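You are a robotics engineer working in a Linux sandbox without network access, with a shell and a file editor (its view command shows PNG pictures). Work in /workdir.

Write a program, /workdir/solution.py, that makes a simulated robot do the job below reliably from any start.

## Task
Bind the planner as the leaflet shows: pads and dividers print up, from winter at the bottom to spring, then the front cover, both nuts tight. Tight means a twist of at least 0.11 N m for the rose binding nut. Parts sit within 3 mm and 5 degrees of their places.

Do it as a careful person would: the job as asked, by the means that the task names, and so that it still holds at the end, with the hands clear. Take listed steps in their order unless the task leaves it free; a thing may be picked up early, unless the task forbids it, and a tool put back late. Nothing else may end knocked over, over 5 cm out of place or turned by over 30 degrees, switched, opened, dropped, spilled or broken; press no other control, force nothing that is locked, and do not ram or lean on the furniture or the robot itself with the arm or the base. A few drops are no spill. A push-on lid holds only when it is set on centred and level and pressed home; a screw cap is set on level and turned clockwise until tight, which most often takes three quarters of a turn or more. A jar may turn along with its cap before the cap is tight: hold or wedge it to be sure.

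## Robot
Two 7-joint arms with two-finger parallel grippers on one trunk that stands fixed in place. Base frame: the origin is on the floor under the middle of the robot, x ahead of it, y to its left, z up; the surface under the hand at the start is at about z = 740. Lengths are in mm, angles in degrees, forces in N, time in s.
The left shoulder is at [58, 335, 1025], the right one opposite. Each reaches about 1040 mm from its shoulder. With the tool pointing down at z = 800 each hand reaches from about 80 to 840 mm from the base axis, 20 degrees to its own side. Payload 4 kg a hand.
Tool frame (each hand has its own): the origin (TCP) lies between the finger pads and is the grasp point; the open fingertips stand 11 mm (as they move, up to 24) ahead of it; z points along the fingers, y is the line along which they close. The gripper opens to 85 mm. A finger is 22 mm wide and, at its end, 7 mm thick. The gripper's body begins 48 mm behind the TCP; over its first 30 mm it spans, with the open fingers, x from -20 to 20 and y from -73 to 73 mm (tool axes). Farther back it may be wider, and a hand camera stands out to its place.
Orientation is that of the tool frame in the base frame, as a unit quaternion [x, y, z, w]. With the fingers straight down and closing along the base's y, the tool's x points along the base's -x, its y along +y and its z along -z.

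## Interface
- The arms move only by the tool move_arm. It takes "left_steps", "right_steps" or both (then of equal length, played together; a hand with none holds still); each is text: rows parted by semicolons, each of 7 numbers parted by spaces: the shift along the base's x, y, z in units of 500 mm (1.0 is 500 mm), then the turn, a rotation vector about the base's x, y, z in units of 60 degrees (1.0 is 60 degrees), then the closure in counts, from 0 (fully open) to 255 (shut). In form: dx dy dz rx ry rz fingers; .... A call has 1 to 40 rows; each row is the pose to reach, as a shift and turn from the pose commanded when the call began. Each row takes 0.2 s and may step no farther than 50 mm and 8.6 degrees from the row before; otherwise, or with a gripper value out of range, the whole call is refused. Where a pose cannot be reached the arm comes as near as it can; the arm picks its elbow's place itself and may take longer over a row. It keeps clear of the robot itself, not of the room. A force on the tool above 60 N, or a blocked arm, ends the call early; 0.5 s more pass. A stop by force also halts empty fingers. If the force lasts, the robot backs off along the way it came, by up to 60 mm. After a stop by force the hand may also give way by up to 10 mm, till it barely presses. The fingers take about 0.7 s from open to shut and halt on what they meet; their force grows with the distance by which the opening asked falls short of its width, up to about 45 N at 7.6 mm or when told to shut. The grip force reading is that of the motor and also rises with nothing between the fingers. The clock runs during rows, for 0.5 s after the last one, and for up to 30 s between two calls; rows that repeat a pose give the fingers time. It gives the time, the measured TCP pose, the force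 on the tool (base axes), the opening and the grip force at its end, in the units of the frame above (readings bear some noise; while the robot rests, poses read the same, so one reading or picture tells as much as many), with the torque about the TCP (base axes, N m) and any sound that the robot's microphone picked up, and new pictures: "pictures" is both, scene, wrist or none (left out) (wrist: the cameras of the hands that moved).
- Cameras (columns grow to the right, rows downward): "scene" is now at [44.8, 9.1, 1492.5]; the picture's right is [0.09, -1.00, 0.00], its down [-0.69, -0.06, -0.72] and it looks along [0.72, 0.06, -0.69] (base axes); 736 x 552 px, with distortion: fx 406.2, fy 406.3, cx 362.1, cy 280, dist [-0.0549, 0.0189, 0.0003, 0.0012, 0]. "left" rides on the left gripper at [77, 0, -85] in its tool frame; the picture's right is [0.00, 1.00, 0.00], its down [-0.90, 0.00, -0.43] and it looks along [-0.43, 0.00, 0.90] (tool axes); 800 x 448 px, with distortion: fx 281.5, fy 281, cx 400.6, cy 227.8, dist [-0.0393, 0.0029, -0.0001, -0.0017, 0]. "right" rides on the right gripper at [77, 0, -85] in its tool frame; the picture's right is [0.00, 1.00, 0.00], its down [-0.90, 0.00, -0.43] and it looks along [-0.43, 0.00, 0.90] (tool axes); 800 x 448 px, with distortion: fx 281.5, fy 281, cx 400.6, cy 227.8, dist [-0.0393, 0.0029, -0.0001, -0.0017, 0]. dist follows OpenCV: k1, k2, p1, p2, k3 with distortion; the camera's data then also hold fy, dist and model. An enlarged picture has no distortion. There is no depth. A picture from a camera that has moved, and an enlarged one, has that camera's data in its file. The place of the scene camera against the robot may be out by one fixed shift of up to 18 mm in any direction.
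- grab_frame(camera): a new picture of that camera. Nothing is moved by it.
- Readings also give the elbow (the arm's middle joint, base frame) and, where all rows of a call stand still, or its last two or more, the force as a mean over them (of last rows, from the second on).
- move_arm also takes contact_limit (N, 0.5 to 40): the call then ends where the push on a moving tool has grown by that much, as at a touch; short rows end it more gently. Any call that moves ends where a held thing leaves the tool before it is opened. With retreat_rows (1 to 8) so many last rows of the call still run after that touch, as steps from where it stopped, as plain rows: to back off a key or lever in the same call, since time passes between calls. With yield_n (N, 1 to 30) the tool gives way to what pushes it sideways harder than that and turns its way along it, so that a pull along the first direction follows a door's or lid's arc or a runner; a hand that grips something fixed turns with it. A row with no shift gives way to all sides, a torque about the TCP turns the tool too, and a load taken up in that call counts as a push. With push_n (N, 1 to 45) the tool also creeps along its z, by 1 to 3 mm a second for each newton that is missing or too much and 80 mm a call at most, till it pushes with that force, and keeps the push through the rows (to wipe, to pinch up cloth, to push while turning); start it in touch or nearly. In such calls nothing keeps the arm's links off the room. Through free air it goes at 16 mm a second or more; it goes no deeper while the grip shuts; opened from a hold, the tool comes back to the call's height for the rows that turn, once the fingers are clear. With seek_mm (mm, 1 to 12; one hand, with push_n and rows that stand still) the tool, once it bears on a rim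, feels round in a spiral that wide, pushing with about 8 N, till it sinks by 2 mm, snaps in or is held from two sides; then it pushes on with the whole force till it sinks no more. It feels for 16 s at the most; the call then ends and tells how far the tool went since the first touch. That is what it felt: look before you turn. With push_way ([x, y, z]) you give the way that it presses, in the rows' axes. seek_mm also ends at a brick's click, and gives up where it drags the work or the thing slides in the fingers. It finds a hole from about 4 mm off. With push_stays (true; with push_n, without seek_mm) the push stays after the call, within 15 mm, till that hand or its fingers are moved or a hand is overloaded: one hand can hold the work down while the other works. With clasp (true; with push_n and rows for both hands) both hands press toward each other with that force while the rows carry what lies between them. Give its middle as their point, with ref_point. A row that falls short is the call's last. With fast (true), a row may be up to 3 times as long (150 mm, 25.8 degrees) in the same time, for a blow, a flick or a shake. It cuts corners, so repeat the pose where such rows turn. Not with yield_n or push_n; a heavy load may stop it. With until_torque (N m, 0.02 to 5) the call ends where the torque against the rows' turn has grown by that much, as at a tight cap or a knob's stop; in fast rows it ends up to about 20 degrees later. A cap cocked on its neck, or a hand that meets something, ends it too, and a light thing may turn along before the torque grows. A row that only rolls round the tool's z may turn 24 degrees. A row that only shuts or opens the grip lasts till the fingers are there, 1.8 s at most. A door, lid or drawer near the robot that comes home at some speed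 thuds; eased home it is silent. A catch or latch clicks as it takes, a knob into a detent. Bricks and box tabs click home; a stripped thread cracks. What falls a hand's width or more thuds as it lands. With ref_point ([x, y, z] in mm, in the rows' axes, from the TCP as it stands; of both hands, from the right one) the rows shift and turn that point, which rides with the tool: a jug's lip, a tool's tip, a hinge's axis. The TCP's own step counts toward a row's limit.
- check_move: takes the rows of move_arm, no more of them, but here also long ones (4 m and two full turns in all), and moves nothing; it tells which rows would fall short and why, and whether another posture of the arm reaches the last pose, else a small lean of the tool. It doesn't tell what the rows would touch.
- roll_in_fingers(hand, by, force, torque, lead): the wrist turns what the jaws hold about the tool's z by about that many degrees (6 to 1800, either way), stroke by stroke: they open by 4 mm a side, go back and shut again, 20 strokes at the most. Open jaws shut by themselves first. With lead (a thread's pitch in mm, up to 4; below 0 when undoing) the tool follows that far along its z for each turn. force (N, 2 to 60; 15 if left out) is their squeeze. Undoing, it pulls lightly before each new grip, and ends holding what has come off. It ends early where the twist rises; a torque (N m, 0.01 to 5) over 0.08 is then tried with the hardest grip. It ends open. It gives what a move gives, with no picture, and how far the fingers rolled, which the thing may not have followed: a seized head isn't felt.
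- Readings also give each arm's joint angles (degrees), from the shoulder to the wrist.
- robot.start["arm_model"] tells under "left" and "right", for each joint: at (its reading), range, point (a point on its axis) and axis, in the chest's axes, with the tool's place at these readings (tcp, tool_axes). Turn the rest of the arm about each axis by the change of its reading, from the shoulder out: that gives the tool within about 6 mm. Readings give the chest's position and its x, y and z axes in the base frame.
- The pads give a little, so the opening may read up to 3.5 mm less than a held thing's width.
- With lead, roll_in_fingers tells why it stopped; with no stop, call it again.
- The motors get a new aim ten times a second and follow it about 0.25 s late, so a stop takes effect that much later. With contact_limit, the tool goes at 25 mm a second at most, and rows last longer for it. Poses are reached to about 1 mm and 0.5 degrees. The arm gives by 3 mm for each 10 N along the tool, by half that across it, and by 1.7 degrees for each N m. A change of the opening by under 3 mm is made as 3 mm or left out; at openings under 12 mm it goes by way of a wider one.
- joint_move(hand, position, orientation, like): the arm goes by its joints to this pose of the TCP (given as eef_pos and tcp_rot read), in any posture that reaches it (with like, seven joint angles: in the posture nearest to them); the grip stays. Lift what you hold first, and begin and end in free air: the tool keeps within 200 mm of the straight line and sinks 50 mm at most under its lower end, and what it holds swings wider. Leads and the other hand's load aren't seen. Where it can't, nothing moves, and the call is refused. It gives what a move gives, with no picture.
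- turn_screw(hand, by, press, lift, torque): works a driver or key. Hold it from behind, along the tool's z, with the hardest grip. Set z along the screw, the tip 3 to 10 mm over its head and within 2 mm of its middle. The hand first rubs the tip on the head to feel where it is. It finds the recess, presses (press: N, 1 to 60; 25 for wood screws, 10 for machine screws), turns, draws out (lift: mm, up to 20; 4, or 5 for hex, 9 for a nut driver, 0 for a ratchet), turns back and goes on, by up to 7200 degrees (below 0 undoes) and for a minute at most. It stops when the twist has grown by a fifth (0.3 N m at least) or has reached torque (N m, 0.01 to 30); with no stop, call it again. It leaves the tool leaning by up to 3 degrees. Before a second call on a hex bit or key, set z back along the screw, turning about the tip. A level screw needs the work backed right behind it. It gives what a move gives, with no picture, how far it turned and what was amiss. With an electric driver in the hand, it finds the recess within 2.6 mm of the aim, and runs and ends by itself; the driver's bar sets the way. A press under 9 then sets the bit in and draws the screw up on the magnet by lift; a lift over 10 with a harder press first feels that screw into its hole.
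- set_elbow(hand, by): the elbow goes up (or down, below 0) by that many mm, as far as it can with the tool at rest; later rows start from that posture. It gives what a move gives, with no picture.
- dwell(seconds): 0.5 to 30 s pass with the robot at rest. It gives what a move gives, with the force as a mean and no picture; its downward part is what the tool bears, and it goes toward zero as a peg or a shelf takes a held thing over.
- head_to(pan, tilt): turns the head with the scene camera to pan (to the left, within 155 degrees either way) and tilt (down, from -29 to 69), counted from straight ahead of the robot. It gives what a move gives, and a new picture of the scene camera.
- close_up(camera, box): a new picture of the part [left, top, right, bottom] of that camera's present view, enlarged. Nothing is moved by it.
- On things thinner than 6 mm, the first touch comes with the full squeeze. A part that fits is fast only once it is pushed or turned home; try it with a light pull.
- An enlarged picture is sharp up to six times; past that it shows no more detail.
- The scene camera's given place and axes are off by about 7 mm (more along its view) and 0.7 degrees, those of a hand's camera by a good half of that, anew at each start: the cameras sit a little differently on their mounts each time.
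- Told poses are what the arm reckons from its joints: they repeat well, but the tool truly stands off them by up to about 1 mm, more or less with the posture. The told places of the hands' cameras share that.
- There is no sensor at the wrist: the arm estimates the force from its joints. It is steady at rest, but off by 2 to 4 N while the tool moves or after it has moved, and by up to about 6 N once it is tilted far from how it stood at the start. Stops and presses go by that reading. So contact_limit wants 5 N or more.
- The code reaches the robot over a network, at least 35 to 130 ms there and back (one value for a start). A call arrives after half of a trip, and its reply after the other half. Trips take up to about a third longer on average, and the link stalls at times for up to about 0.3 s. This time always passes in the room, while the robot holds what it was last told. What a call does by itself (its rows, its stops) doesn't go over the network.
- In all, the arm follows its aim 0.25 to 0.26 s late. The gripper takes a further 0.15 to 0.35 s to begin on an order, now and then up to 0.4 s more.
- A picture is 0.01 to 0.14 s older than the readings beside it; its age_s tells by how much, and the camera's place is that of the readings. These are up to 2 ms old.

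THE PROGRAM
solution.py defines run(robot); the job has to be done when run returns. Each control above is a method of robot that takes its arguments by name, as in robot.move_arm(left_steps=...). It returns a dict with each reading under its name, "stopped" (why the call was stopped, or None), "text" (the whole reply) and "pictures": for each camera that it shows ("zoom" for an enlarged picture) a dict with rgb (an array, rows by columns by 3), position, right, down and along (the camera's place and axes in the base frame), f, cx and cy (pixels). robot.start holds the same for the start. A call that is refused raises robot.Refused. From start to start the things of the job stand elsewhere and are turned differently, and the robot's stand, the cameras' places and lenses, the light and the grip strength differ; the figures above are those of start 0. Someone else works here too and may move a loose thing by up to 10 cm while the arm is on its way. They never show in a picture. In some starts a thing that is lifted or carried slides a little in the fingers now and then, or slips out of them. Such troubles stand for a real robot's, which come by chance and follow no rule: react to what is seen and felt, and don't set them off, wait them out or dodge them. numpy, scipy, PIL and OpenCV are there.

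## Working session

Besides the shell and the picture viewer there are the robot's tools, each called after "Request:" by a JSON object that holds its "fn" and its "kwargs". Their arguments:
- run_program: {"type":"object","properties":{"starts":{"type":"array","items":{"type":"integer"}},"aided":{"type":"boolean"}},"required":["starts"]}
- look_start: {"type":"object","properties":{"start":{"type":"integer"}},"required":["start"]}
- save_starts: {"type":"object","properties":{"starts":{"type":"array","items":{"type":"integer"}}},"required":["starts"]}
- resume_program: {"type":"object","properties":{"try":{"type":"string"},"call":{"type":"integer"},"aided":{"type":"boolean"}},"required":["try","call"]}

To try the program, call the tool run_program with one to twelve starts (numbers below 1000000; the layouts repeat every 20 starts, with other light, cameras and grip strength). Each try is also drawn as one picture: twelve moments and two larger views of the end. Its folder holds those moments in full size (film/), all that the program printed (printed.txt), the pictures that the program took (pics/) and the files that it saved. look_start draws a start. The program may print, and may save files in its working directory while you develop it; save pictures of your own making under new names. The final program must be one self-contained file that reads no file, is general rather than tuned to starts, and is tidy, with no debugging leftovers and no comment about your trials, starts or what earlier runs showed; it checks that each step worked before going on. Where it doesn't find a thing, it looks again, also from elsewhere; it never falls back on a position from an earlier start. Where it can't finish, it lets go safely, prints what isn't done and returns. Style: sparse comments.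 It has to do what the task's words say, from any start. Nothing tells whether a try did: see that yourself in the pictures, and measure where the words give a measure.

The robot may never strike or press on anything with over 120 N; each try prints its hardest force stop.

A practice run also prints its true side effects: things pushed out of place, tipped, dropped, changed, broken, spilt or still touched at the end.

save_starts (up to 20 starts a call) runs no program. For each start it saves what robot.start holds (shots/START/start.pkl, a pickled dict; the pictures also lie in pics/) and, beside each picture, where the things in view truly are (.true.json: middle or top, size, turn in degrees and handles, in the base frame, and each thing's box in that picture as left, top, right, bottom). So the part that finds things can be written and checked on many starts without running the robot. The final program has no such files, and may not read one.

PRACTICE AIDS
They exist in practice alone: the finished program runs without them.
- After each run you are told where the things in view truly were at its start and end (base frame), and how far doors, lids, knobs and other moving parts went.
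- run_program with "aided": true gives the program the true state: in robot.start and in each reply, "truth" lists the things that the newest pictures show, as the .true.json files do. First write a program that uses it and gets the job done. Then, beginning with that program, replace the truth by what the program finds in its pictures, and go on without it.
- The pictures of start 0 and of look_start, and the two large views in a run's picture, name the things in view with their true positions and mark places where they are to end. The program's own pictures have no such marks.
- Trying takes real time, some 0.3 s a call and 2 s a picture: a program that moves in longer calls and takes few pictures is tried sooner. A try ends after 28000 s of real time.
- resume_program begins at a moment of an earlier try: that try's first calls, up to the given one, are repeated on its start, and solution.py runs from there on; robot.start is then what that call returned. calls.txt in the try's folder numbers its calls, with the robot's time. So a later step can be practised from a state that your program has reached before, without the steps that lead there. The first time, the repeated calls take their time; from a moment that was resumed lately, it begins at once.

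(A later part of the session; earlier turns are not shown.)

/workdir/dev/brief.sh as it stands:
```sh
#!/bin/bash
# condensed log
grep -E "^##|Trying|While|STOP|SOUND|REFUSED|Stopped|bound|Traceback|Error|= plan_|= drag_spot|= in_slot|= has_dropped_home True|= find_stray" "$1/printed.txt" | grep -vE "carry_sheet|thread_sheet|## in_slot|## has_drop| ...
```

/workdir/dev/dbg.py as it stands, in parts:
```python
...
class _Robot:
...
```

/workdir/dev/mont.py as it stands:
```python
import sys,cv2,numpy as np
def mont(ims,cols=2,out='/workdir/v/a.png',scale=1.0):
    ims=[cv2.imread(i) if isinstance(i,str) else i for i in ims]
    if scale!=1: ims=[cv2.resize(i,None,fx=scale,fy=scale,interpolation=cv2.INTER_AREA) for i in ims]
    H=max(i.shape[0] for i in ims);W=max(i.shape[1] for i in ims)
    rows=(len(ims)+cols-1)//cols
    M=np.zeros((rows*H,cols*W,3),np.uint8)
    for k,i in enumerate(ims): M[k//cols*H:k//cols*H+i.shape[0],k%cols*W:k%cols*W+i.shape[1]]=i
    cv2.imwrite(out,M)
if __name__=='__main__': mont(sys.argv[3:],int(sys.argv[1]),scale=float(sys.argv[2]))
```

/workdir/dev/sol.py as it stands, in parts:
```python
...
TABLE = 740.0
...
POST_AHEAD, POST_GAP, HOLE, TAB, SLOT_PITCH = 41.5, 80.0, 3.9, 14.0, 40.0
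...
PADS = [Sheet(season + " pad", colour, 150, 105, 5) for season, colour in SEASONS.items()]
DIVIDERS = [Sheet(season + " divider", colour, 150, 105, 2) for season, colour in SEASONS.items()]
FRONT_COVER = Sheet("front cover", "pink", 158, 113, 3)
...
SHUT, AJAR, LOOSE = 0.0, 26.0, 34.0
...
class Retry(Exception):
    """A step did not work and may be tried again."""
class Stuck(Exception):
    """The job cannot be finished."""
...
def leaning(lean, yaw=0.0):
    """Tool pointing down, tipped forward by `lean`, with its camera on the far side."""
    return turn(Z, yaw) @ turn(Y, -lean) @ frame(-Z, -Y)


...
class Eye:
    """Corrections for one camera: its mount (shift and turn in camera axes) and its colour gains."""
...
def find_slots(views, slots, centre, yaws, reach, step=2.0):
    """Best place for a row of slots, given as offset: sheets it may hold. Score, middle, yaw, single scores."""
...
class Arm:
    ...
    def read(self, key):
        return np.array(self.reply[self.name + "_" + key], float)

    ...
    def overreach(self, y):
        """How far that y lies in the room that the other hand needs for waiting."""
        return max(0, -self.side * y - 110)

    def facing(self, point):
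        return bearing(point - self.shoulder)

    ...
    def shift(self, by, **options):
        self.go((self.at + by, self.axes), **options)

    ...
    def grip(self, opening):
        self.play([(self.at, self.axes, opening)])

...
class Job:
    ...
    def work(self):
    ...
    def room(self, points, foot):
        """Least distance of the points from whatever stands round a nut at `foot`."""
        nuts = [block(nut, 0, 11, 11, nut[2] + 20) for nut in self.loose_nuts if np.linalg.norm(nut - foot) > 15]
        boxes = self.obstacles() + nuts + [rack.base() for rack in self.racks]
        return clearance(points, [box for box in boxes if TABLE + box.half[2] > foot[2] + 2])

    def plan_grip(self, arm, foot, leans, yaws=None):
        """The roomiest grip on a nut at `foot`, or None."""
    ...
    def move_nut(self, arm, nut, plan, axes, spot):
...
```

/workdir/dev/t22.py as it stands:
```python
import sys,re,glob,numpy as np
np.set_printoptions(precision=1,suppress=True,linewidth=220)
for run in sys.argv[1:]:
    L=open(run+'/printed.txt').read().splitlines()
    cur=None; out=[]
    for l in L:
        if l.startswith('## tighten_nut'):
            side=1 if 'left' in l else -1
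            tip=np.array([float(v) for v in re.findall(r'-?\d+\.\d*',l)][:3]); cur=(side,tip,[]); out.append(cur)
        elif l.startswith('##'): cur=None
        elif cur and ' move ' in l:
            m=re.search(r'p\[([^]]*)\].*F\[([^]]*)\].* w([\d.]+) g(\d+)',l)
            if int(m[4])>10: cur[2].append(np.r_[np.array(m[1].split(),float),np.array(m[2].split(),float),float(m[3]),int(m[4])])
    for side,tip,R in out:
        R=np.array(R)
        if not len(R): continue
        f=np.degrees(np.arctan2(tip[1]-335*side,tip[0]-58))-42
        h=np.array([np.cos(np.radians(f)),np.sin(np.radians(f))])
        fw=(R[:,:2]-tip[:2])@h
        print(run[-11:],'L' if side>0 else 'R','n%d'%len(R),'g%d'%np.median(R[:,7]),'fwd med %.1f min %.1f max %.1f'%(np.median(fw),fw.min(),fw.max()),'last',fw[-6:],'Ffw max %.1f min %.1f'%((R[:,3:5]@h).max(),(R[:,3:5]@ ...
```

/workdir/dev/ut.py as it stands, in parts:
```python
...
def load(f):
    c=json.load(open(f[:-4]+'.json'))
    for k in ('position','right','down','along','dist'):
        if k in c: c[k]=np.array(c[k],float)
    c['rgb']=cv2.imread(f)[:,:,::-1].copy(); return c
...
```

Request:
{"fn": "resume_program", "kwargs": {"try": "031_start32", "call": 630, "aided": true}}

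```text
start 32: the program ran to its end; ended at 2507 s after 1048 calls; force stops 0; side effects: none; picture: runs/035_start32/film.png
truly, at the start (base frame, mm): blue page pad middle [757.0, -281.0, 800.0], turned -3.0 degrees; blue tab divider middle [689.0, 331.0, 807.0], turned -157.0 degrees; orange page pad middle [761.0, -201.0, 800.0], turned -3.0 degrees; orange tab divider middle [737.0, 221.0, 807.0], turned -157.0 degrees; yellow page pad middle [755.0, -321.0, 800.0], turned -3.0 degrees; yellow tab divider middle [674.0, 368.0, 807.0], turned -157.0 degrees; green page pad middle [759.0, -241.0, 800.0], turned -3.0 degrees; green tab divider middle [721.0, 258.0, 807.0], turned -157.0 degrees; planner front cover middle [705.0, 295.0, 804.0], turned -157.0 degrees; rose binding nut middle [600.0, 141.0, 746.0], turned -86.0 degrees; rose binding nut middle [619.0, -149.0, 746.0], turned 23.0 degrees; pad rack middle [758.0, -261.0, 771.0], turned -93.0 degrees; planner back cover middle [765.0, 20.0, 796.0], turned -90.0 degrees
truly, at the end (base frame, mm): blue page pad middle [764.0, 20.0, 780.0], turned -90.0 degrees; blue tab divider middle [757.0, 20.0, 784.0], turned -90.0 degrees; orange page pad middle [764.0, 20.0, 787.0], turned -90.0 degrees; orange tab divider middle [758.0, 20.0, 791.0], turned -90.0 degrees; yellow page pad middle [764.0, 20.0, 794.0], turned -90.0 degrees; yellow tab divider middle [758.0, 20.0, 798.0], turned -90.0 degrees; green page pad middle [764.0, 20.0, 801.0], turned -90.0 degrees; green tab divider middle [757.0, 20.0, 805.0], turned -90.0 degrees; planner front cover middle [764.0, 20.0, 807.0], turned -90.0 degrees; rose binding nut middle [806.0, 60.0, 815.0], turned -72.0 degrees;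 rose binding nut middle [806.0, -20.0, 815.0], turned 42.0 degrees; tab rack middle [705.0, 295.0, 771.0], turned -67.0 degrees; pad rack middle [758.0, -261.0, 771.0], turned -93.0 degrees; planner back cover middle [765.0, 20.0, 796.0], turned -90.0 degrees; teal earbud case middle [605.0, 610.0, 752.0], turned -20.0 degrees; orange battery case middle [700.0, 620.0, 750.0], turned -10.0 degrees
right (32, np.float64(64.75584674413915), np.float64(-19.24415325586086))
lean 44 back 0.2 g 22 T 0.130 +- 0.018 [0.06 0.06 0.18 0.17 0.16 0.14 0.17 0.1 ] fwd [ 0.22 -0.31  0.22 -0.53  0.02  0.1   0.51 -0.43] nut [48.0] [44.0]
lean 32 back 3.0 g 21 T 0.141 +- 0.014 [0.21 0.15 0.11 0.15 0.11 0.11 0.16 0.12] fwd [-1.62  0.28 -0.51  0.44  0.13 -0.86  0.22 -0.63] nut [44.0] [41.0]
left (30, np.float64(21.767764559171248), np.float64(-62.23223544082875))
lean 44 back 0.2 g 22 T 0.140 +- 0.014 [0.11 0.07 0.14 0.22 0.1  0.16 0.22 0.08] fwd [-0.19  0.31  0.01  0.15  0.67  0.47  0.09  0.03] nut [-67.0] [-70.0]
lean 40 back 1.2 g 22 T 0.146 +- 0.016 [0.01 0.13 0.1  0.17 0.16 0.25 0.17 0.19] fwd [-0.36 -0.02 -0.36  0.1   0.78 -1.32  0.4  -0.12] nut [-70.0] [-72.0]
```

```bash
cd /workdir; python3 - <<'EOF'
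import pickle,numpy as np
np.set_printoptions(precision=2,suppress=True,linewidth=200)
D=[]
for r in ('034','035'):
    for lean,back,res in pickle.load(open(f'runs/{r}_start32/log.pkl','rb')):
        D.append(np.array(res[0.0])-np.array(res[34.0]))
D=np.concatenate(D); print(D.shape, D.mean(0), D[:,2:].mean(), D[:,2:].std()/np.sqrt(D[:,2:].size))
EOF
for d in runs/019_* runs/020_* runs/023_* runs/031_*; do grep -oE "w22\.[0-9] g[0-9]+" $d/printed.txt | sed 's/.*g//' | sort -n | awk '{a[NR]=$1} END{printf "%s ", a[int(NR/2)+1]}'; done; echo; cat dev/t21.py
```

```text
(47, 14) [0.07 0.15 0.18 0.13 0.16 0.15 0.16 0.16 0.16 0.11 0.1  0.14 0.18 0.14] 0.14808913829787235 0.007048023590304716
  27  22        40 39 45 22 27 33 42 26 45 23 20 30 22 41 35 26 29 24 25 37 37 27 37 37 
# offline coverage: for random nut poses, is there a first move?
import sol, logs, numpy as np, pickle, glob, time
from sol import *
from collections import Counter
class R: start=pickle.load(open('../shots/12/start.pkl','rb')); Refused=KeyError
rng=np.random.default_rng(1); C=Counter(); bad=[]; t0=time.time(); n=0
for run in sorted(glob.glob('../runs/031_*')):
    L=open(run+'/printed.txt').read().splitlines()
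    job=Job(R); cal=logs.nums([l for l in L if '= calibrate' in l][0]); job.jig=cal[:3]; job.edge=logs.nums([l for l in L if '= find_table_edge' in l][0])[0]
    job.bound=list(ORDER); job.lifted=dict.fromkeys(ORDER,1)
    for s,sheets in zip([logs.nums(l)[1:5] for l in L if '= find_slots' in l][:2],(DIVIDERS+[FRONT_COVER],PADS)):
        job.racks.append(Rack(job.arms[int(s[1]<job.jig[1])],dict.fromkeys(sheets,0),s[:3],s[3]))
    job.make_way=job.withdraw=lambda a:None
    got=[]; job.move_nut=lambda arm,nut,plan,axes,spot: got.append((plan.lean,round(np.degrees(np.arcsin(axes[2,0])))))
    import functools; job.free_spot=functools.lru_cache(None)(job.free_spot)
    for k in range(60):
        foot=np.array([rng.uniform(job.edge+15,job.jig[0]+40),job.jig[1]+rng.normal(0,130),TABLE])
        if clearance(foot+Z,job.obstacles())<9: continue
        foot[2]=job.floor_under(foot+20*Z)
        kind=['up','down','edge'][k%3]; bore={'up':Z,'down':-Z,'edge':heading(rng.uniform(0,360))}[kind]; n+=1
        try: job.rearrange_nut(job.arms[int(foot[1]<0)],Nut(foot,bore)); C[kind,got[-1] if got[-1][0]!=got[-1][1] else 'plain']+=1
        except Retry: C[kind,'none']+=1; bad.append((kind,(foot-job.jig)[:2].round().tolist(),round(clearance(foot+Z,job.obstacles()))))
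print(sorted(C.items(),key=str)); print(bad[:30]); print((time.time()-t0)/n)
```

```bash
cd /workdir/dev; cat > e18.py <<'EOF'


def run(robot):
    robot = _Robot(robot)
    job = Job(robot)
    rng = np.random.default_rng(int(np.asarray(robot.start["pictures"]["scene"]["rgb"]).sum()) + SEED)
    left = {a.name: DROPS for a in job.arms}
    fetch = Job.fetch_nut
    def nuts(): return [(t["centre"], t["tilt"]) for t in robot.truth or [] if t["name"] == "rose binding nut"]
    def fetch_nut(self, arm, lean):
        if max(a.reply["clock"] for a in self.arms) > LIMIT: raise Stuck("test time is up")
        nut = fetch(self, arm, lean)
        if not left[arm.name]: return nut
        left[arm.name] -= 1
        arm.grip(LOOSE); arm.shift(70 * Z)
        plan = self.plan_grip(arm, nut.foot, [58])
        if not plan or plan.room < 2: plan = self.plan_grip(arm, nut.foot, [lean])
        for k in range(200):
            spot = np.array([rng.uniform(self.edge + 55, self.jig[0] - 40), self.jig[1] + rng.uniform(-190, 190), TABLE])
            to = self.plan_grip(arm, spot, [-16], arm.facing(spot) + rng.uniform(-90, 90, 1))
            if to and to.room > 3 and self.room(spot[None] + 5 * Z, spot - 20 * Z) > 18 and not arm.overreach(spot[1]): break
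        print("## DROP at", spot, "lean", plan.lean, "yaw", to.yaw)
        self.move_nut(arm, nut, plan, leaning(-16, to.yaw), spot + rng.choice([0, 0, 8, 20]) * Z)
        raise Retry("dropped on purpose")
    Job.fetch_nut = fetch_nut
    inspect = Job.inspect_nut
    def inspect_nut(self, arm, foot):
        r = inspect(self, arm, foot); print("## seen", r and (r.foot, r.bore), "TRUTH", nuts()); return r
    Job.inspect_nut = inspect_nut
    try:
        job.work()
        print("## ALL DONE")
    except Stuck as e:
        print("Stopped:", e)
    finally: print(" " * 2500)
EOF
(cat sol.py dbg.py e18.py; echo 'SEED, LIMIT, DROPS = 1, 2200, 2') > ../solution.py; cd ..; python3 -c "import ast;ast.parse(open('solution.py').read())"
```

```text
(no output)
```

Request:
{"fn": "run_program", "kwargs": {"starts": [103,110,111,119,114,116,100,101], "aided": true}}

```text
start 103: the program ran to its end; ended at 1727 s after 829 calls; force stops 0; side effects: none; picture: runs/036_start103/film.png
truly, at the start (base frame, mm): blue page pad middle [724.0, -276.0, 800.0], turned -24.0 degrees; blue tab divider middle [675.0, 271.0, 807.0], turned -174.0 degrees; orange page pad middle [756.0, -202.0, 800.0], turned -24.0 degrees; orange tab divider middle [689.0, 152.0, 807.0], turned -174.0 degrees; yellow page pad middle [708.0, -312.0, 800.0], turned -24.0 degrees; yellow tab divider middle [671.0, 311.0, 807.0], turned -174.0 degrees; green page pad middle [740.0, -239.0, 800.0], turned -24.0 degrees; green tab divider middle [684.0, 192.0, 807.0], turned -174.0 degrees; planner front cover middle [680.0, 232.0, 804.0], turned -174.0 degrees; rose binding nut middle [720.0, 42.0, 746.0], turned 147.0 degrees; rose binding nut middle [682.0, -13.0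, 746.0], turned -23.0 degrees; teal earbud case middle [655.0, 560.0, 752.0], turned -20.0 degrees; pink travel mouse middle [670.0, 645.0, 755.0], turned -4.0 degrees; orange battery case middle [750.0, 570.0, 750.0], turned -10.0 degrees; pad rack middle [732.0, -257.0, 771.0], turned -114.0 degrees; grey action camera middle [782.0, 654.0, 761.0], turned 5.0 degrees
truly, at the end (base frame, mm): blue page pad middle [814.0, -30.0, 780.0], turned -90.0 degrees; blue tab divider middle [807.0, -30.0, 784.0], turned -90.0 degrees; orange page pad middle [814.0, -30.0, 787.0], turned -90.0 degrees; orange tab divider middle [808.0, -30.0, 791.0], turned -90.0 degrees; yellow page pad middle [814.0, -30.0, 794.0], turned -90.0 degrees; yellow tab divider middle [807.0, -30.0, 798.0], turned -90.0 degrees; green page pad middle [814.0, -30.0, 801.0], turned -90.0 degrees; green tab divider middle [807.0, -30.0, 805.0], turned -90.0 degrees; planner front cover middle [815.0, -30.0, 807.0], turned -90.0 degrees; rose binding nut middle [856.0, -70.0, 815.0], turned -6.0 degrees; rose binding nut middle [856.0, 10.0, 815.0], turned -30.0 degrees; tab rack middle [680.0, 232.0, 771.0], turned -84.0 degrees; pad rack middle [732.0, -257.0, 771.0], turned -114.0 degrees; teal earbud case middle [655.0, 560.0, 752.0], turned -20.0 degrees; planner back cover middle [815.0, -30.0, 796.0], turned -90.0 degrees; orange battery case middle [750.0, 570.0, 750.0], turned -10.0 degrees

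start 110: the program ran to its end; ended at 1843 s after 845 calls; force stops 0; side effects: none; picture: runs/036_start110/film.png
truly, at the start (base frame, mm): blue page pad middle [675.0, -271.0, 800.0], turned -6.0 degrees; blue tab divider middle [730.0, 321.0, 807.0], turned -163.0 degrees; orange page pad middle [683.0, -191.0, 800.0], turned -6.0 degrees; orange tab divider middle [765.0, 206.0, 807.0], turned -163.0 degrees; yellow page pad middle [671.0, -310.0, 800.0], turned -6.0 degrees; yellow tab divider middle [718.0, 359.0, 807.0], turned -163.0 degrees; green page pad middle [679.0, -231.0, 800.0], turned -6.0 degrees; green tab divider middle [753.0, 244.0, 807.0], turned -163.0 degrees; planner front cover middle [742.0, 283.0, 804.0], turned -163.0 degrees; rose binding nut middle [696.0, 19.0, 746.0], turned -104.0 degrees; rose binding nut middle [688.0, -107.0, 746.0], turned -55.0 degrees; teal earbud case middle [655.0, 610.0, 752.0], turned -20.0 degrees; pink travel mouse middle [670.0, 695.0, 755.0], turned -4.0 degrees; pad rack middle [677.0, -251.0, 771.0], turned -96.0 degrees; orange battery case middle [750.0, 620.0, 750.0], turned -10.0 degrees
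truly, at the end (base frame, mm): blue page pad middle [815.0, 19.0, 780.0], turned -91.0 degrees; blue tab divider middle [808.0, 19.0, 784.0], turned -90.0 degrees; orange page pad middle [814.0, 19.0, 787.0], turned -90.0 degrees; orange tab divider middle [807.0, 19.0, 791.0], turned -90.0 degrees; yellow page pad middle [814.0, 19.0, 794.0], turned -90.0 degrees; yellow tab divider middle [808.0, 19.0, 798.0], turned -90.0 degrees; green page pad middle [814.0, 20.0, 801.0], turned -90.0 degrees; green tab divider middle [808.0, 19.0, 805.0], turned -90.0 degrees; planner front cover middle [814.0, 20.0, 807.0], turned -90.0 degrees; rose binding nut middle [856.0, -21.0, 815.0], turned -1.0 degrees; rose binding nut middle [856.0, 59.0, 815.0], turned 1.0 degrees; pad rack middle [677.0, -251.0, 771.0], turned -96.0 degrees; tab rack middle [742.0, 283.0, 771.0], turned -73.0 degrees; planner back cover middle [815.0, 20.0, 796.0], turned -90.0 degrees; teal earbud case middle [655.0, 610.0, 752.0], turned -20.0 degrees

start 111: the program ran to its end; ended at 1737 s after 832 calls; force stops 0; side effects: none; picture: runs/036_start111/film.png
truly, at the start (base frame, mm): blue page pad middle [699.0, -307.0, 800.0], turned 0.0 degrees; blue tab divider middle [688.0, 277.0, 807.0], turned -152.0 degrees; orange page pad middle [699.0, -227.0, 800.0], turned 0.0 degrees; orange tab divider middle [745.0, 171.0, 807.0], turned -152.0 degrees; yellow page pad middle [699.0, -347.0, 800.0], turned 0.0 degrees; yellow tab divider middle [670.0, 312.0, 807.0], turned -152.0 degrees; green page pad middle [699.0, -267.0, 800.0], turned 0.0 degrees; green tab divider middle [726.0, 206.0, 807.0], turned -152.0 degrees; planner front cover middle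 [707.0, 241.0, 804.0], turned -152.0 degrees; rose binding nut middle [699.0, 66.0, 746.0], turned -8.0 degrees; rose binding nut middle [675.0, -93.0, 746.0], turned -44.0 degrees; teal earbud case middle [655.0, 560.0, 752.0], turned -20.0 degrees; pad rack middle [699.0, -287.0, 771.0], turned -90.0 degrees; pink travel mouse middle [670.0, 645.0, 755.0], turned -4.0 degrees; orange battery case middle [750.0, 570.0, 750.0], turned -10.0 degrees
truly, at the end (base frame, mm): blue page pad middle [814.0, -31.0, 780.0], turned -90.0 degrees; blue tab divider middle [807.0, -30.0, 784.0], turned -90.0 degrees; orange page pad middle [814.0, -30.0, 787.0], turned -90.0 degrees; orange tab divider middle [807.0, -30.0, 791.0], turned -90.0 degrees; yellow page pad middle [814.0, -30.0, 794.0], turned -90.0 degrees; yellow tab divider middle [808.0, -30.0, 798.0], turned -90.0 degrees; green page pad middle [814.0, -30.0, 801.0], turned -90.0 degrees; green tab divider middle [807.0, -30.0, 805.0], turned -90.0 degrees; planner front cover middle [814.0, -30.0, 807.0], turned -90.0 degrees; rose binding nut middle [856.0, -71.0, 815.0], turned -60.0 degrees; rose binding nut middle [856.0, 9.0, 815.0], turned -39.0 degrees; pad rack middle [699.0, -287.0, 771.0], turned -90.0 degrees; tab rack middle [707.0, 242.0, 771.0], turned -62.0 degrees; teal earbud case middle [655.0, 560.0, 752.0], turned -20.0 degrees; planner back cover middle [815.0, -30.0, 796.0], turned -90.0 degrees; orange battery case middle [750.0, 570.0, 750.0], turned -10.0 degrees

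start 119: the program ran to its end; ended at 1717 s after 861 calls; force stops 0; side effects: none; picture: runs/036_start119/film.png
truly, at the start (base frame, mm): blue page pad middle [727.0, -187.0, 800.0], turned 13.0 degrees; blue tab divider middle [745.0, 412.0, 807.0], turned 168.0 degrees; orange page pad middle [708.0, -109.0, 800.0], turned 13.0 degrees; orange tab divider middle [719.0, 295.0, 807.0], turned 168.0 degrees; yellow page pad middle [736.0, -225.0, 800.0], turned 13.0 degrees; yellow tab divider middle [753.0, 451.0, 807.0], turned 168.0 degrees; green page pad middle [718.0, -148.0, 800.0], turned 13.0 degrees; green tab divider middle [728.0, 334.0, 807.0], turned 168.0 degrees; planner front cover middle [736.0, 373.0, 804.0], turned 168.0 degrees; rose binding nut middle [733.0, 142.0, 746.0], turned -15.0 degrees; rose binding nut middle [622.0, 10.0, 746.0], turned 121.0 degrees; teal earbud case middle [655.0, 660.0, 752.0], turned -20.0 degrees; pink travel mouse middle [670.0, 745.0, 755.0], turned -4.0 degrees; orange battery case middle [750.0, 670.0, 750.0], turned -10.0 degrees
truly, at the end (base frame, mm): blue page pad middle [815.0, 69.0, 780.0], turned -90.0 degrees; blue tab divider middle [807.0, 69.0, 784.0], turned -90.0 degrees; orange page pad middle [814.0, 70.0, 787.0], turned -90.0 degrees; orange tab divider middle [807.0, 70.0, 791.0], turned -90.0 degrees; yellow page pad middle [814.0, 70.0, 794.0], turned -90.0 degrees; yellow tab divider middle [807.0, 70.0, 798.0], turned -90.0 degrees; green page pad middle [814.0, 70.0, 801.0], turned -90.0 degrees; green tab divider middle [807.0, 70.0, 805.0], turned -90.0 degrees; planner front cover middle [814.0, 70.0, 807.0], turned -90.0 degrees; rose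 binding nut middle [856.0, 29.0, 815.0], turned 52.0 degrees; rose binding nut middle [856.0, 109.0, 815.0], turned 173.0 degrees; tab rack middle [736.0, 373.0, 771.0], turned -102.0 degrees; pad rack middle [722.0, -167.0, 771.0], turned -77.0 degrees; planner back cover middle [815.0, 70.0, 796.0], turned -90.0 degrees

start 114: the program ran to its end; ended at 1738 s after 880 calls; force stops 0; side effects: none; picture: runs/036_start114/film.png
truly, at the start (base frame, mm): blue page pad middle [706.0, -198.0, 800.0], turned -34.0 degrees; blue tab divider middle [680.0, 398.0, 807.0], turned 169.0 degrees; orange page pad middle [751.0, -132.0, 800.0], turned -34.0 degrees; orange tab divider middle [657.0, 280.0, 807.0], turned 169.0 degrees; yellow page pad middle [683.0, -231.0, 800.0], turned -34.0 degrees; yellow tab divider middle [688.0, 437.0, 807.0], turned 169.0 degrees; green page pad middle [728.0, -165.0, 800.0], turned -34.0 degrees; green tab divider middle [664.0, 319.0, 807.0], turned 169.0 degrees; planner front cover middle [672.0, 358.0, 804.0], turned 169.0 degrees; rose binding nut middle [640.0, 144.0, 746.0], turned -101.0 degrees; rose binding nut middle [614.0, 71.0, 746.0], turned -127.0 degrees; pad rack middle [717.0, -181.0, 771.0], turned -124.0 degrees
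truly, at the end (base frame, mm): blue page pad middle [764.0, 70.0, 780.0], turned -91.0 degrees; blue tab divider middle [757.0, 70.0, 784.0], turned -91.0 degrees; orange page pad middle [764.0, 70.0, 787.0], turned -91.0 degrees; orange tab divider middle [758.0, 69.0, 791.0], turned -90.0 degrees; yellow page pad middle [764.0, 70.0, 794.0], turned -91.0 degrees; yellow tab divider middle [758.0, 70.0, 798.0], turned -90.0 degrees; green page pad middle [765.0, 70.0, 801.0], turned -91.0 degrees; green tab divider middle [758.0, 69.0, 805.0], turned -91.0 degrees; planner front cover middle [765.0, 69.0, 807.0], turned -90.0 degrees; rose binding nut middle [806.0, 29.0, 815.0], turned 130.0 degrees; rose binding nut middle [806.0, 109.0, 815.0], turned -97.0 degrees; tab rack middle [672.0, 358.0, 771.0], turned -101.0 degrees; pad rack middle [717.0, -181.0, 771.0], turned -124.0 degrees; planner back cover middle [765.0, 70.0, 796.0], turned -90.0 degrees

start 116: the program ran to its end; ended at 2006 s after 1066 calls; force stops 0; side effects: none; picture: runs/036_start116/film.png
truly, at the start (base frame, mm): blue page pad middle [744.0, -366.0, 800.0], turned -27.0 degrees; blue tab divider middle [730.0, 252.0, 807.0], turned 153.0 degrees; orange page pad middle [780.0, -295.0, 800.0], turned -27.0 degrees; orange tab divider middle [675.0, 146.0, 807.0], turned 153.0 degrees; yellow page pad middle [726.0, -402.0, 800.0], turned -27.0 degrees; yellow tab divider middle [748.0, 288.0, 807.0], turned 153.0 degrees; green page pad middle [762.0, -331.0, 800.0], turned -27.0 degrees; green tab divider middle [693.0, 181.0, 807.0], turned 153.0 degrees; planner front cover middle [712.0, 217.0, 804.0], turned 153.0 degrees; rose binding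 nut middle [658.0, -64.0, 746.0], turned -10.0 degrees; rose binding nut middle [622.0, -19.0, 746.0], turned 96.0 degrees
truly, at the end (base frame, mm): blue page pad middle [764.0, -80.0, 780.0], turned -90.0 degrees; blue tab divider middle [757.0, -80.0, 784.0], turned -90.0 degrees; orange page pad middle [764.0, -80.0, 787.0], turned -90.0 degrees; orange tab divider middle [759.0, -80.0, 791.0], turned -90.0 degrees; yellow page pad middle [764.0, -80.0, 794.0], turned -90.0 degrees; yellow tab divider middle [759.0, -80.0, 798.0], turned -90.0 degrees; green page pad middle [764.0, -80.0, 801.0], turned -90.0 degrees; green tab divider middle [757.0, -80.0, 805.0], turned -90.0 degrees; planner front cover middle [764.0, -80.0, 807.0], turned -90.0 degrees; rose binding nut middle [806.0, -121.0, 815.0], turned -138.0 degrees; rose binding nut middle [806.0, -41.0, 815.0], turned -22.0 degrees; tab rack middle [712.0, 217.0, 771.0], turned -117.0 degrees; pad rack middle [753.0, -348.0, 771.0], turned -117.0 degrees; teal earbud case middle [605.0, 510.0, 752.0], turned -20.0 degrees; planner back cover middle [765.0, -80.0, 796.0], turned -90.0 degrees; orange battery case middle [700.0, 520.0, 750.0], turned -10.0 degrees

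start 100: the program ran to its end; ended at 1395 s after 838 calls; force stops 0; side effects: plan nut0 on the floor; picture: runs/036_start100/film.png
truly, at the start (base frame, mm): blue page pad middle [720.0, -262.0, 800.0], turned -6.0 degrees; blue tab divider middle [695.0, 410.0, 807.0], turned -159.0 degrees; orange page pad middle [729.0, -182.0, 800.0], turned -6.0 degrees; orange tab divider middle [738.0, 298.0, 807.0], turned -159.0 degrees; yellow page pad middle [716.0, -302.0, 800.0], turned -6.0 degrees; yellow tab divider middle [680.0, 448.0, 807.0], turned -159.0 degrees; green page pad middle [724.0, -222.0, 800.0], turned -6.0 degrees; green tab divider middle [724.0, 336.0, 807.0], turned -159.0 degrees; planner front cover middle [709.0, 373.0, 804.0], turned -159.0 degrees; rose binding nut middle [586.0, 88.0, 746.0], turned -82.0 degrees; rose binding nut middle [653.0, -94.0, 746.0], turned -6.0 degrees; planner back cover middle [765.0, 70.0, 796.0], turned -90.0 degrees; pad rack middle [722.0, -242.0, 771.0], turned -96.0 degrees
truly, at the end (base frame, mm): blue page pad middle [765.0, 70.0, 780.0], turned -90.0 degrees; blue tab divider middle [758.0, 70.0, 784.0], turned -90.0 degrees; orange page pad middle [765.0, 70.0, 787.0], turned -90.0 degrees; orange tab divider middle [759.0, 70.0, 791.0], turned -90.0 degrees; yellow page pad middle [764.0, 70.0, 794.0], turned -90.0 degrees; yellow tab divider middle [759.0, 70.0, 798.0], turned -90.0 degrees; green page pad middle [764.0, 70.0, 801.0], turned -90.0 degrees; green tab divider middle [758.0, 70.0, 805.0], turned -90.0 degrees; planner front cover middle [765.0, 70.0, 807.0], turned -90.0 degrees; rose binding nut middle [412.0, -81.0, 7.0], turned -115.0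 degrees; rose binding nut middle [806.0, 110.0, 815.0], turned 46.0 degrees; pad rack middle [722.0, -242.0, 771.0], turned -96.0 degrees; tab rack middle [708.0, 377.0, 771.0], turned -68.0 degrees; planner back cover middle [765.0, 70.0, 796.0], turned -90.0 degrees; planner leaflet middle [977.0, 169.0, 873.0], turned -98.0 degrees

start 101: the program ran to its end; ended at 1596 s after 793 calls; force stops 0; side effects: none; picture: runs/036_start101/film.png
truly, at the start (base frame, mm): blue page pad middle [712.0, -246.0, 800.0], turned 35.0 degrees; blue tab divider middle [656.0, 305.0, 807.0], turned 163.0 degrees; orange page pad middle [666.0, -181.0, 800.0], turned 35.0 degrees; orange tab divider middle [621.0, 190.0, 807.0], turned 163.0 degrees; yellow page pad middle [735.0, -279.0, 800.0], turned 35.0 degrees; yellow tab divider middle [667.0, 343.0, 807.0], turned 163.0 degrees; green page pad middle [689.0, -214.0, 800.0], turned 35.0 degrees; green tab divider middle [633.0, 228.0, 807.0], turned 163.0 degrees; planner front cover middle [644.0, 267.0, 804.0], turned 163.0 degrees; rose binding nut middle [615.0, 42.0, 746.0], turned -91.0 degrees; rose binding nut middle [642.0, -12.0, 746.0], turned -120.0 degrees; tab rack middle [644.0, 267.0, 771.0], turned -107.0 degrees
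truly, at the end (base frame, mm): blue page pad middle [766.0, 20.0, 780.0], turned -91.0 degrees; blue tab divider middle [759.0, 20.0, 784.0], turned -91.0 degrees; orange page pad middle [766.0, 20.0, 787.0], turned -91.0 degrees; orange tab divider middle [759.0, 20.0, 791.0], turned -90.0 degrees; yellow page pad middle [766.0, 20.0, 794.0], turned -90.0 degrees; yellow tab divider middle [758.0, 21.0, 798.0], turned -90.0 degrees; green page pad middle [766.0, 20.0, 801.0], turned -90.0 degrees; green tab divider middle [758.0, 20.0, 805.0], turned -90.0 degrees; planner front cover middle [765.0, 20.0, 807.0], turned -90.0 degrees; rose binding nut middle [806.0, -20.0, 815.0], turned 165.0 degrees; rose binding nut middle [806.0, 60.0, 815.0], turned 124.0 degrees; tab rack middle [644.0, 267.0, 771.0], turned -107.0 degrees; pad rack middle [700.0, -230.0, 771.0], turned -55.0 degrees; planner back cover middle [765.0, 20.0, 796.0], turned -90.0 degrees; teal earbud case middle [605.0, 610.0, 752.0], turned -20.0 degrees; orange battery case middle [700.0, 620.0, 750.0], turned -10.0 degrees
```

```bash
cd /workdir; for d in runs/036_*; do echo "== $d"; dev/brief.sh $d 170 | grep -E "Trying|While|STOP|REFUSED|Stopped|Trace" | grep -v "on purpose" | uniq -c | head -8; grep -oE " [lr] p\[[^]]*\] e-?[0-9]+" <(awk '/## mount_nut/{f=1} f' $d/printed.txt) | awk '{print $1, $NF}' | sed 's/e//' | sort -k2 -n | sed -n '1p;$p' | tr '\n' ' '; python3 - $d <<'EOF'
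import sys,re
s=''
for l in open(sys.argv[1]+'/printed.txt'):
    if l.startswith('## DROP'): s+=' | D '
    elif l.startswith('## seen None'): s+='? '
    elif l.startswith('## seen'):
        n=[float(x) for x in re.findall(r'-?\d+\.?\d*',l)]
        s+={1:'up',-1:'down',0:'edge'}[round(n[5])]+'(%d,%d) '%(n[0],n[1])
    elif l.startswith('## pick_nut'): s+='L'+re.search(r'lean=(-?\d+)',l)[1]+' '
    elif l.startswith('## tighten'): s+='T\n'
print(); print(s.replace('\nT\n',' T\n'),end='')
EOF
done; python3 dev/t22.py runs/036_* | cut -c1-70
```

```text
== runs/036_start100
      1 206 t=374.7 move l p[724.3 337.7 892.9] e347 q[ -2 57 -3 42 3 80 -21] F[-0.9 0. -0.2] w0.0 g18 STOP stopped in row 3 (left hand): the held thing left the tool; the comman
      1 Trying again: the left hand did not arrive (stopped in row 3 (left hand): the held thing left the tool; the commanded pose is now the measured one)
      1 277 t=493.5 move l p[571.7 90.1 856.8] e-3 q[ 76 54 52 130 -3 -35 -48] F[0.8 0.4 0.3] w0.0 g17 STOP stopped in row 5 (left hand): the held thing left the tool; the comman
      1 Trying again: the left hand did not arrive (stopped in row 5 (left hand): the held thing left the tool; the commanded pose is now the measured one)
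      1 575 t=1055.8 move r p[586.2 19.4 857.5] e-218 q[ 25 41 -13 92 19 25 -15] F[ 0.1 -0.2 -0.9] w0.0 g18 STOP stopped in row 2 (right hand): the held thing left the tool; the 
      1 Trying again: the right hand did not arrive (stopped in row 2 (right hand): the held thing left the tool; the commanded pose is now the measured one)
      9 Trying again: no loose nut was found
      1 Stopped: no loose nut was found
r -340 l 396 
down(586,88) L30  | D L58 down(633,76) L30  | D L58 down(653,-93) L30 T
edge(591,287) L0 down(583,29) L39  | D L58 edge(652,55) L0 down(587,26) L39  | D L58 edge(610,-56) L0 ? ? ? ? ? ? ? ? ? ? ? ? ? ? ? ? ? ? ? ? ? ? ? ? ? ? ? == runs/036_start101
      1 REFUSED joint_move it found no way there; nothing moved
      1 453 t=896.8 move r p[577.1 -75.6 856.2] e-133 q[ 40 47 28 75 -23 63 -130] F[-0.4 1.3 0.4] w0.0 g28 STOP stopped in row 5 (right hand): the held thing left the tool; the c
      1 Trying again: the right hand did not arrive (stopped in row 5 (right hand): the held thing left the tool; the commanded pose is now the measured one)
      1 470 t=924.2 move r p[ 545. -100.3 838.6] e1 q[ 78 54 41 129 -37 -30 -26] F[-0.6 -2.4 -1.9] w0.0 g27 STOP stopped in row 5 (right hand): the held thing left the tool; the 
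      1 Trying again: the right hand did not arrive (stopped in row 5 (right hand): the held thing left the tool; the commanded pose is now the measured one)
r -361 l 346 
down(614,42) L30  | D L58 down(641,-10) L30  | D L58 down(589,120) L30 T
edge(576,-74) L0 up(559,-101) L58 up(557,-112) L58 edge(599,-19) L0 down(586,-2) L32  | D L58 edge(581,-8) L0 down(588,-1) L32  | D L58 edge(628,-114) L0 down(592,-1) L32 T T
== runs/036_start103
r -389 l 344 
down(720,41) L40  | D L58 up(652,44) L58 edge(646,46) L0 down(639,-97) L40  | D L58 down(681,-14) L40 T
edge(638,29) L0 down(636,-30) L35  | D L58 edge(658,-135) L0 down(635,-30) L35  | D L58 edge(645,-119) L0 down(637,-29) L35 T T
== runs/036_start110
r -387 l 384 
down(696,19) L36  | D L58 down(688,-107) L36  | D L58 edge(653,194) L0 down(639,1) L36 T
edge(650,45) L0 down(638,5) L39  | D L58 edge(651,-34) L0 down(641,-3) L39  | D L58 up(669,-110) L58 edge(648,-70) L0 down(640,-1) L39 T T
== runs/036_start111
r -383 l 339 
down(698,66) L40  | D L58 down(675,-93) L40  | D L58 edge(638,42) L0 down(642,-22) L40 T
edge(685,91) L0 down(636,-20) L35  | D L58 edge(666,-121) L0 down(640,-27) L35  | D L58 edge(663,-133) L0 down(638,-27) L35 T T
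== runs/036_start114
      4 Trying again: the racks were not found
r -359 l 398 
down(639,142) L30  | D L58 up(627,135) L58 edge(589,-29) L0 down(589,-23) L30  | D L58 down(614,70) L30 T
? edge(597,119) L0 down(588,29) L39  | D L58 edge(595,-117) L0 down(587,22) L39  | D L58 edge(639,-112) L0 down(592,19) L39 T T
== runs/036_start116
      1 136 t=243.6 move r p[ 709.5 -393.2 992.9] e-372 q[ -6 53 -2 32 1 94 -22] F[-1.9 -0.5 -1.8] w0.0 g15 STOP stopped in row 4 (right hand): the held thing left the tool; the 
      1 Trying again: the right hand did not arrive (stopped in row 4 (right hand): the held thing left the tool; the commanded pose is now the measured one)
      1 Trying again: the left hand did not arrive (out of reach)
      1 550 t=899.2 move l p[594.1 -56.1 856.9] e168 q[ 27 60 -25 46 22 77 40] F[ 1.3 -0.3 -0.2] w0.0 g16 STOP stopped in row 2 (left hand): the held thing left the tool; the com
      1 Trying again: the left hand did not arrive (stopped in row 2 (left hand): the held thing left the tool; the commanded pose is now the measured one)
r -425 l 339 
down(639,-11) L40  | D L58 down(658,-63) L40  | D L58 up(620,34) L58 edge(604,51) L50 edge(598,-64) L0 edge(657,112) L20 edge(613,-96) L0 down(611,-101) L40 T
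up(578,-20) L58 edge(594,-43) L0 down(588,-50) L30  | D L58 edge(616,-107) L0 down(588,-53) L30  | D L58 up(621,-200) L58 edge(597,-45) L0 down(589,-52) L30 T T
== runs/036_start119
      1 Trying again: the fingers did not close on the nut
      1 636 t=1131.2 move r p[636.8 -63.5 857.5] e-259 q[ 13 58 -31 55 27 73 73] F[0.5 0.2 0.2] w0.0 g16 STOP stopped in row 5 (right hand): the held thing left the tool; the com
      1 Trying again: the right hand did not arrive (stopped in row 5 (right hand): the held thing left the tool; the commanded pose is now the measured one)
r -370 l 398 
down(734,140) L20 down(645,99) L38  | D L58 down(622,9) L38 down(704,-40) L38  | D L58 edge(648,33) L0 down(637,27) L38 T
edge(652,127) L0 down(638,29) L45  | D L58 edge(650,-51) L0 down(640,19) L45  | D L58 edge(639,-67) L0 up(631,-31) L58 edge(648,19) L0 down(639,20) L45 T T
36_start100 L n37 g22 fwd med -5.9 min -7.1 max -4.8 last [-6.9 -6.4 -
36_start101 L n37 g35 fwd med -5.9 min -7.6 max -3.5 last [-6.6 -6.3 -
36_start101 R n37 g35 fwd med -5.5 min -7.3 max -4.4 last [-6.2 -5.9 -
36_start101 L n13 g35 fwd med -6.4 min -8.9 max -5.8 last [-6.5 -5.8 -
36_start103 L n49 g38 fwd med -7.7 min -8.8 max -5.7 last [-8.2 -8.8 -
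36_start103 R n49 g38 fwd med -6.8 min -7.8 max -5.9 last [-7.3 -6.8 -
36_start103 L n19 g38 fwd med -8.1 min -9.6 max -7.4 last [-7.7 -8.5 -
36_start110 L n49 g35 fwd med -7.2 min -7.7 max -6.5 last [-6.7 -7.4 -
36_start110 R n49 g35 fwd med -7.5 min -8.8 max -6.1 last [-6.9 -7.1 -
36_start110 L n19 g34 fwd med -7.5 min -8.4 max -6.8 last [-6.8 -8.4 -
36_start111 L n49 g33 fwd med -7.9 min -10.2 max -7.2 last [-7.9 -8.3 
36_start111 R n49 g33 fwd med -6.4 min -7.4 max -5.4 last [-7.1 -6.7 -
36_start111 L n19 g32 fwd med -8.1 min -9.1 max -7.5 last [-8.3 -8.5 -
36_start114 L n33 g20 fwd med -6.2 min -7.0 max -5.0 last [-6.2 -6.7 -
36_start114 R n37 g20 fwd med -8.1 min -9.1 max -7.2 last [-8.2 -9.1 -
36_start114 L n13 g20 fwd med -6.1 min -6.6 max -5.0 last [-6.3 -6.6 -
36_start116 L n33 g20 fwd med -8.0 min -9.4 max -7.1 last [-8.4 -9.4 -
36_start116 R n37 g20 fwd med -5.6 min -6.7 max -4.1 last [-5.5 -5.6 -
36_start116 L n21 g20 fwd med -8.2 min -9.2 max -7.0 last [-7.4 -8.2 -
36_start119 L n33 g22 fwd med -7.6 min -8.6 max -6.8 last [-7.8 -8.4 -
36_start119 R n49 g22 fwd med -9.0 min -11.0 max -7.5 last [-8.9 -9.4 
36_start119 L n13 g22 fwd med -8.2 min -8.5 max -7.5 last [-8.5 -8.  -
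```

```bash
cd /workdir; grep -E "find_slots|calibrate|EYES|Trying" runs/036_start114/printed.txt | head -32 | cut -c1-220; ls runs/036_start114/pics | head -20
```

```text
   = calibrate ([765.19  69.52 778.  ], -0.12, 0.13)
EYES [([0.462, -1.888, 8.272, -0.16, -0.097, -0.148], [1.0369999408721924, 1.00600004196167, 0.9570000171661377]), ([0.639, -1.382, 6.074, -0.289, 0.058, 0.126], [0.8989999890327454, 1.0240000486373901, 1.077000021934509
   = find_slots (0.46, [671.49 359.67 861.  ], -12, {..})
   = find_slots (0.46, [ 713.49 -178.7   853.  ], -33, {..})
   = find_slots (0.28, [ 702.59 -195.47  861.  ], -33, {..})
Trying again: the racks were not found
   = calibrate ([764.93  69.36 778.  ], -0.03, 0.13)
EYES [([0.275, -1.453, 7.872, -0.106, -0.052, -0.158], [1.0369999408721924, 1.00600004196167, 0.9570000171661377]), ([0.202, -0.852, 5.36, -0.229, 0.193, 0.027], [0.8870000243186951, 1.0299999713897705, 1.082999944686889
   = find_slots (0.48, [671.49 359.51 861.  ], -12, {..})
   = find_slots (0.51, [ 713.49 -178.86  853.  ], -33, {..})
   = find_slots (0.31, [ 702.59 -195.63  861.  ], -33, {..})
Trying again: the racks were not found
   = calibrate ([764.8   69.21 778.  ], 0.03, 0.20)
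EYES [([0.386, -1.19, 7.536, -0.114, 0.013, -0.269], [1.0369999408721924, 1.00600004196167, 0.9570000171661377]), ([0.274, -0.981, 5.427, -0.246, 0.188, 0.003], [0.8870000243186951, 1.0299999713897705, 1.0829999446868896
   = find_slots (0.46, [669.53 359.78 861.  ], -12, {..})
   = find_slots (0.44, [ 713.49 -179.    853.  ], -33, {..})
   = find_slots (0.26, [ 723.79 -159.46  861.  ], -33, {..})
Trying again: the racks were not found
   = calibrate ([765.04  69.4  778.  ], -0.04, 0.12)
EYES [([-0.049, -1.702, 7.946, -0.126, 0.023, -0.174], [1.0369999408721924, 1.00600004196167, 0.9570000171661377]), ([0.386, -1.133, 5.61, -0.244, 0.121, 0.065], [0.8870000243186951, 1.0299999713897705, 1.082999944686889
   = find_slots (0.49, [671.49 359.55 861.  ], -12, {..})
   = find_slots (0.49, [ 713.49 -178.81  853.  ], -33, {..})
   = find_slots (0.30, [ 724.38 -162.04  861.  ], -33, {..})
Trying again: the racks were not found
   = calibrate ([765.09  69.23 778.  ], -0.03, 0.13)
EYES [([0.454, -1.776, 7.665, -0.143, -0.041, -0.244], [1.0369999408721924, 1.00600004196167, 0.9570000171661377]), ([0.095, -0.577, 5.54, -0.15, 0.242, 0.03], [0.8870000243186951, 1.0299999713897705, 1.0829999446868896]
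   = find_slots (0.48, [671.49 359.38 861.  ], -12, {..})
   = find_slots (0.48, [ 713.49 -178.99  853.  ], -33, {..})
   = find_slots (0.49, [ 714.19 -179.46  853.  ], -34.00, {..})
Trying again: dropped on purpose
Trying again: dropped on purpose
Trying again: dropped on purpose
000_left.json
000_left.png
000_right.json
000_right.png
000_scene.json
000_scene.png
006_left.json
006_left.png
008_right.json
008_right.png
011_left.json
011_left.png
013_left.json
013_left.png
015_right.json
015_right.png
018_right.json
018_right.png
020_zoom.json
020_zoom.png
```

```bash
cd /workdir; grep -nB14 -A8 "out of reach" runs/036_start116/printed.txt | sed -E 's/ T\[[^]]*\]//; s/  +/ /g' | cut -c1-190
```

```text
295-211 t=376.3 set_ l p[554.8 -67.4 950.1] e51 q[ 53 56 18 129 174 92 -105] F[ 0. 4.9 -1.5] w4.8 g18 
296-212 t=378.2 move l p[561.5 -72.4 969.9] e222 q[ 27 37 -18 124 169 51 -74] F[ 1.1 4.5 -0.9] w4.8 g18 
297-213 t=380.4 move l p[569.4 -77.9 989.3] e218 q[ 38 26 -2 107 139 5 -50] F[0.5 1.2 0.5] w4.8 g18 
298-214 t=382.8 move l p[ 576.7 -84. 1010.9] e121 q[ 63 34 40 80 146 -46 -68] F[-0.1 2.2 -2. ] w4.8 g18 
299-215 t=384.1 move l p[ 584.3 -88.9 1029.6] e85 q[ 52 48 40 42 149 -87 -79] F[ 0.1 -0.9 -1.2] w4.8 g19 
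300- = lift_sheet ([ 7.47 1.46 110.64], [[-0.71 0.71 -0. ] [-0. 0. 1. ] [ 0.71 0.71 -0. ]])
301-## hand_over (summer pad, left, ([ 7.47 1.46 110.64], [[-0.71 0.71 -0. ] [-0. 0. 1. ] [ 0.71 0.71 -0. ]]))
302-216 t=385.3 move l p[ 591.1 -86.7 1033.1] e80 q[ 51 50 44 38 146 -90 -100] F[ 1. 0.3 -2.5] w4.8 g18 
303-217 t=386.4 move l p[ 599.1 -85.4 1035.2] e77 q[ 50 52 48 35 142 -92 -122] F[-1.5 1.5 -0.8] w4.8 g18 
304-218 t=387.6 move l p[ 606. -82.7 1037.4] e78 q[ 48 54 50 29 139 -96 -144] F[-0.9 0.7 -2.3] w4.8 g17 
305-219 t=388.8 move l p[ 612.6 -80.4 1040.8] e81 q[ 47 56 52 25 136 -99 -166] F[-0.7 -0.6 -1.1] w4.8 g18 
306-220 t=390.9 move l p[ 616.2 -79.3 1042.1] e53 q[ 49 63 96 24 95 -109 -175] F[ 1. 0.9 -1.6] w4.8 g18 
307-221 t=391.7 move l p[ 615.5 -78.2 1040.8] e51 q[ 50 63 96 26 95 -109 -175] F[ 0.5 0.1 -0.7] w4.8 g18 
308-222 t=392.4 move l p[ 614.8 -76.8 1040.4] e53 q[ 49 63 95 25 95 -109 -176] F[ 1. 0.8 -0.6] w4.8 g18 
309:Trying again: the left hand did not arrive (out of reach)
310-## clear_hands ()
311-223 t=393.4 move l p[614.6 -76.8 994.6] e22 q[ 54 66 96 37 96 -105 -169] F[-0.6 0.1 -0.5] w4.8 g18 
312-224 t=394.4 move l p[614.2 -77.5 995.1] e15 q[ 56 67 100 41 93 -105 -176] F[ 1.7 -0.3 -0.6] w4.8 g18 
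313-225 t=395.1 move l p[613.2 -76.8 994.5] e13 q[ 56 67 100 42 93 -105 -175] F[ 0.9 -0.6 -1.5] w4.8 g18 
314-226 t=395.9 move l p[613.3 -76.7 994.2] e12 q[ 56 68 102 42 91 -106 -176] F[ 0.5 1.1 -2.3] w4.8 g18 
315-227 t=396.7 move l p[612.2 -76.9 994.2] e11 q[ 56 68 102 43 92 -105 -175] F[ 0.5 0.9 -2.7] w4.8 g18 
316-228 t=397.4 move l p[611.8 -77.1 994.1] e10 q[ 57 68 102 44 91 -105 -176] F[ 1.1 1.5 -2.5] w4.8 g18 
317-229 t=401.7 move l p[611.8 -76.9 914.7] e-18 q[ 60 75 101 54 90 -100 -169] F[ 1.2 1.7 -0.6] w4.8 g18 STOP stopped in row 18 (left hand): the force on the tool changed by as much as was a
```

```bash
cd /workdir/dev; cat > t23.py <<'EOF'
import sol, logs, sys, numpy as np, glob, pickle
from sol import *
np.set_printoptions(precision=2,suppress=True,linewidth=200)
def survey_views(run):
    line=[l for l in open(run+'/printed.txt') if l.startswith('EYES')][0]; E={}
    for name,(m,g) in zip(('left','right'),eval(line[5:])):
        e=sol.Eye(); e.mount=np.array(m); e.gain=np.array(g,np.float32); E[name]=e
    V={n:[logs.load(f,E[n]) for f in sorted(glob.glob(run+'/pics/0[01]?_%s.png'%n))[1:4]] for n in E}
    return V,logs.jig(run)
if __name__=='__main__':
  for run in sys.argv[1:]:
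    V,jig=survey_views(run); out=[]
    for name,side,sheets in (('left',1,DIVIDERS+[FRONT_COVER]),('right',-1,PADS)):
        offsets=(np.arange(len(sheets))-(len(sheets)-1)/2)*SLOT_PITCH
        s,c,yaw,each=find_slots(V[name],dict.fromkeys(offsets,sheets),np.array([700,jig[1]+280*side]),np.arange(-51,52,3),160)
        S=np.array([[each[o,sh] for o in offsets] for sh in sheets]); r,cc=linear_sum_assignment(-S)
        if len(sys.argv)==2: print(S)
        out.append('%s %s'%(S[r,cc],cc))
    print(run[-12:],*out,V['right'][0].eye.gain)
EOF
python3 t23.py ../runs/036_start114; python3 mont.py 2 1 ../runs/036_start114/pics/008_right.png ../runs/036_start114/pics/015_right.png ../runs/036_start114/pics/018_right.png ../runs/036_start114/pics/011_left.png
```

```text
[[-0.03 -0.01  0.    0.34 -0.06]
 [ 0.6  -0.    0.    0.    0.  ]
 [ 0.   -0.02  0.   -0.05  0.29]
 [-0.01  0.67  0.   -0.   -0.01]
 [ 0.   -0.    0.59  0.    0.  ]]
[[-0.01  0.62 -0.06 -0.07]
 [ 0.    0.   -0.02  0.04]
 [ 0.37  0.   -0.05  0.19]
 [ 0.06 -0.04  0.71  0.  ]]
036_start114 [0.34 0.6  0.29 0.67 0.59] [3 0 4 1 2] [0.62 0.04 0.37 0.71] [1 3 0 2] [0.9  1.02 1.08]
```

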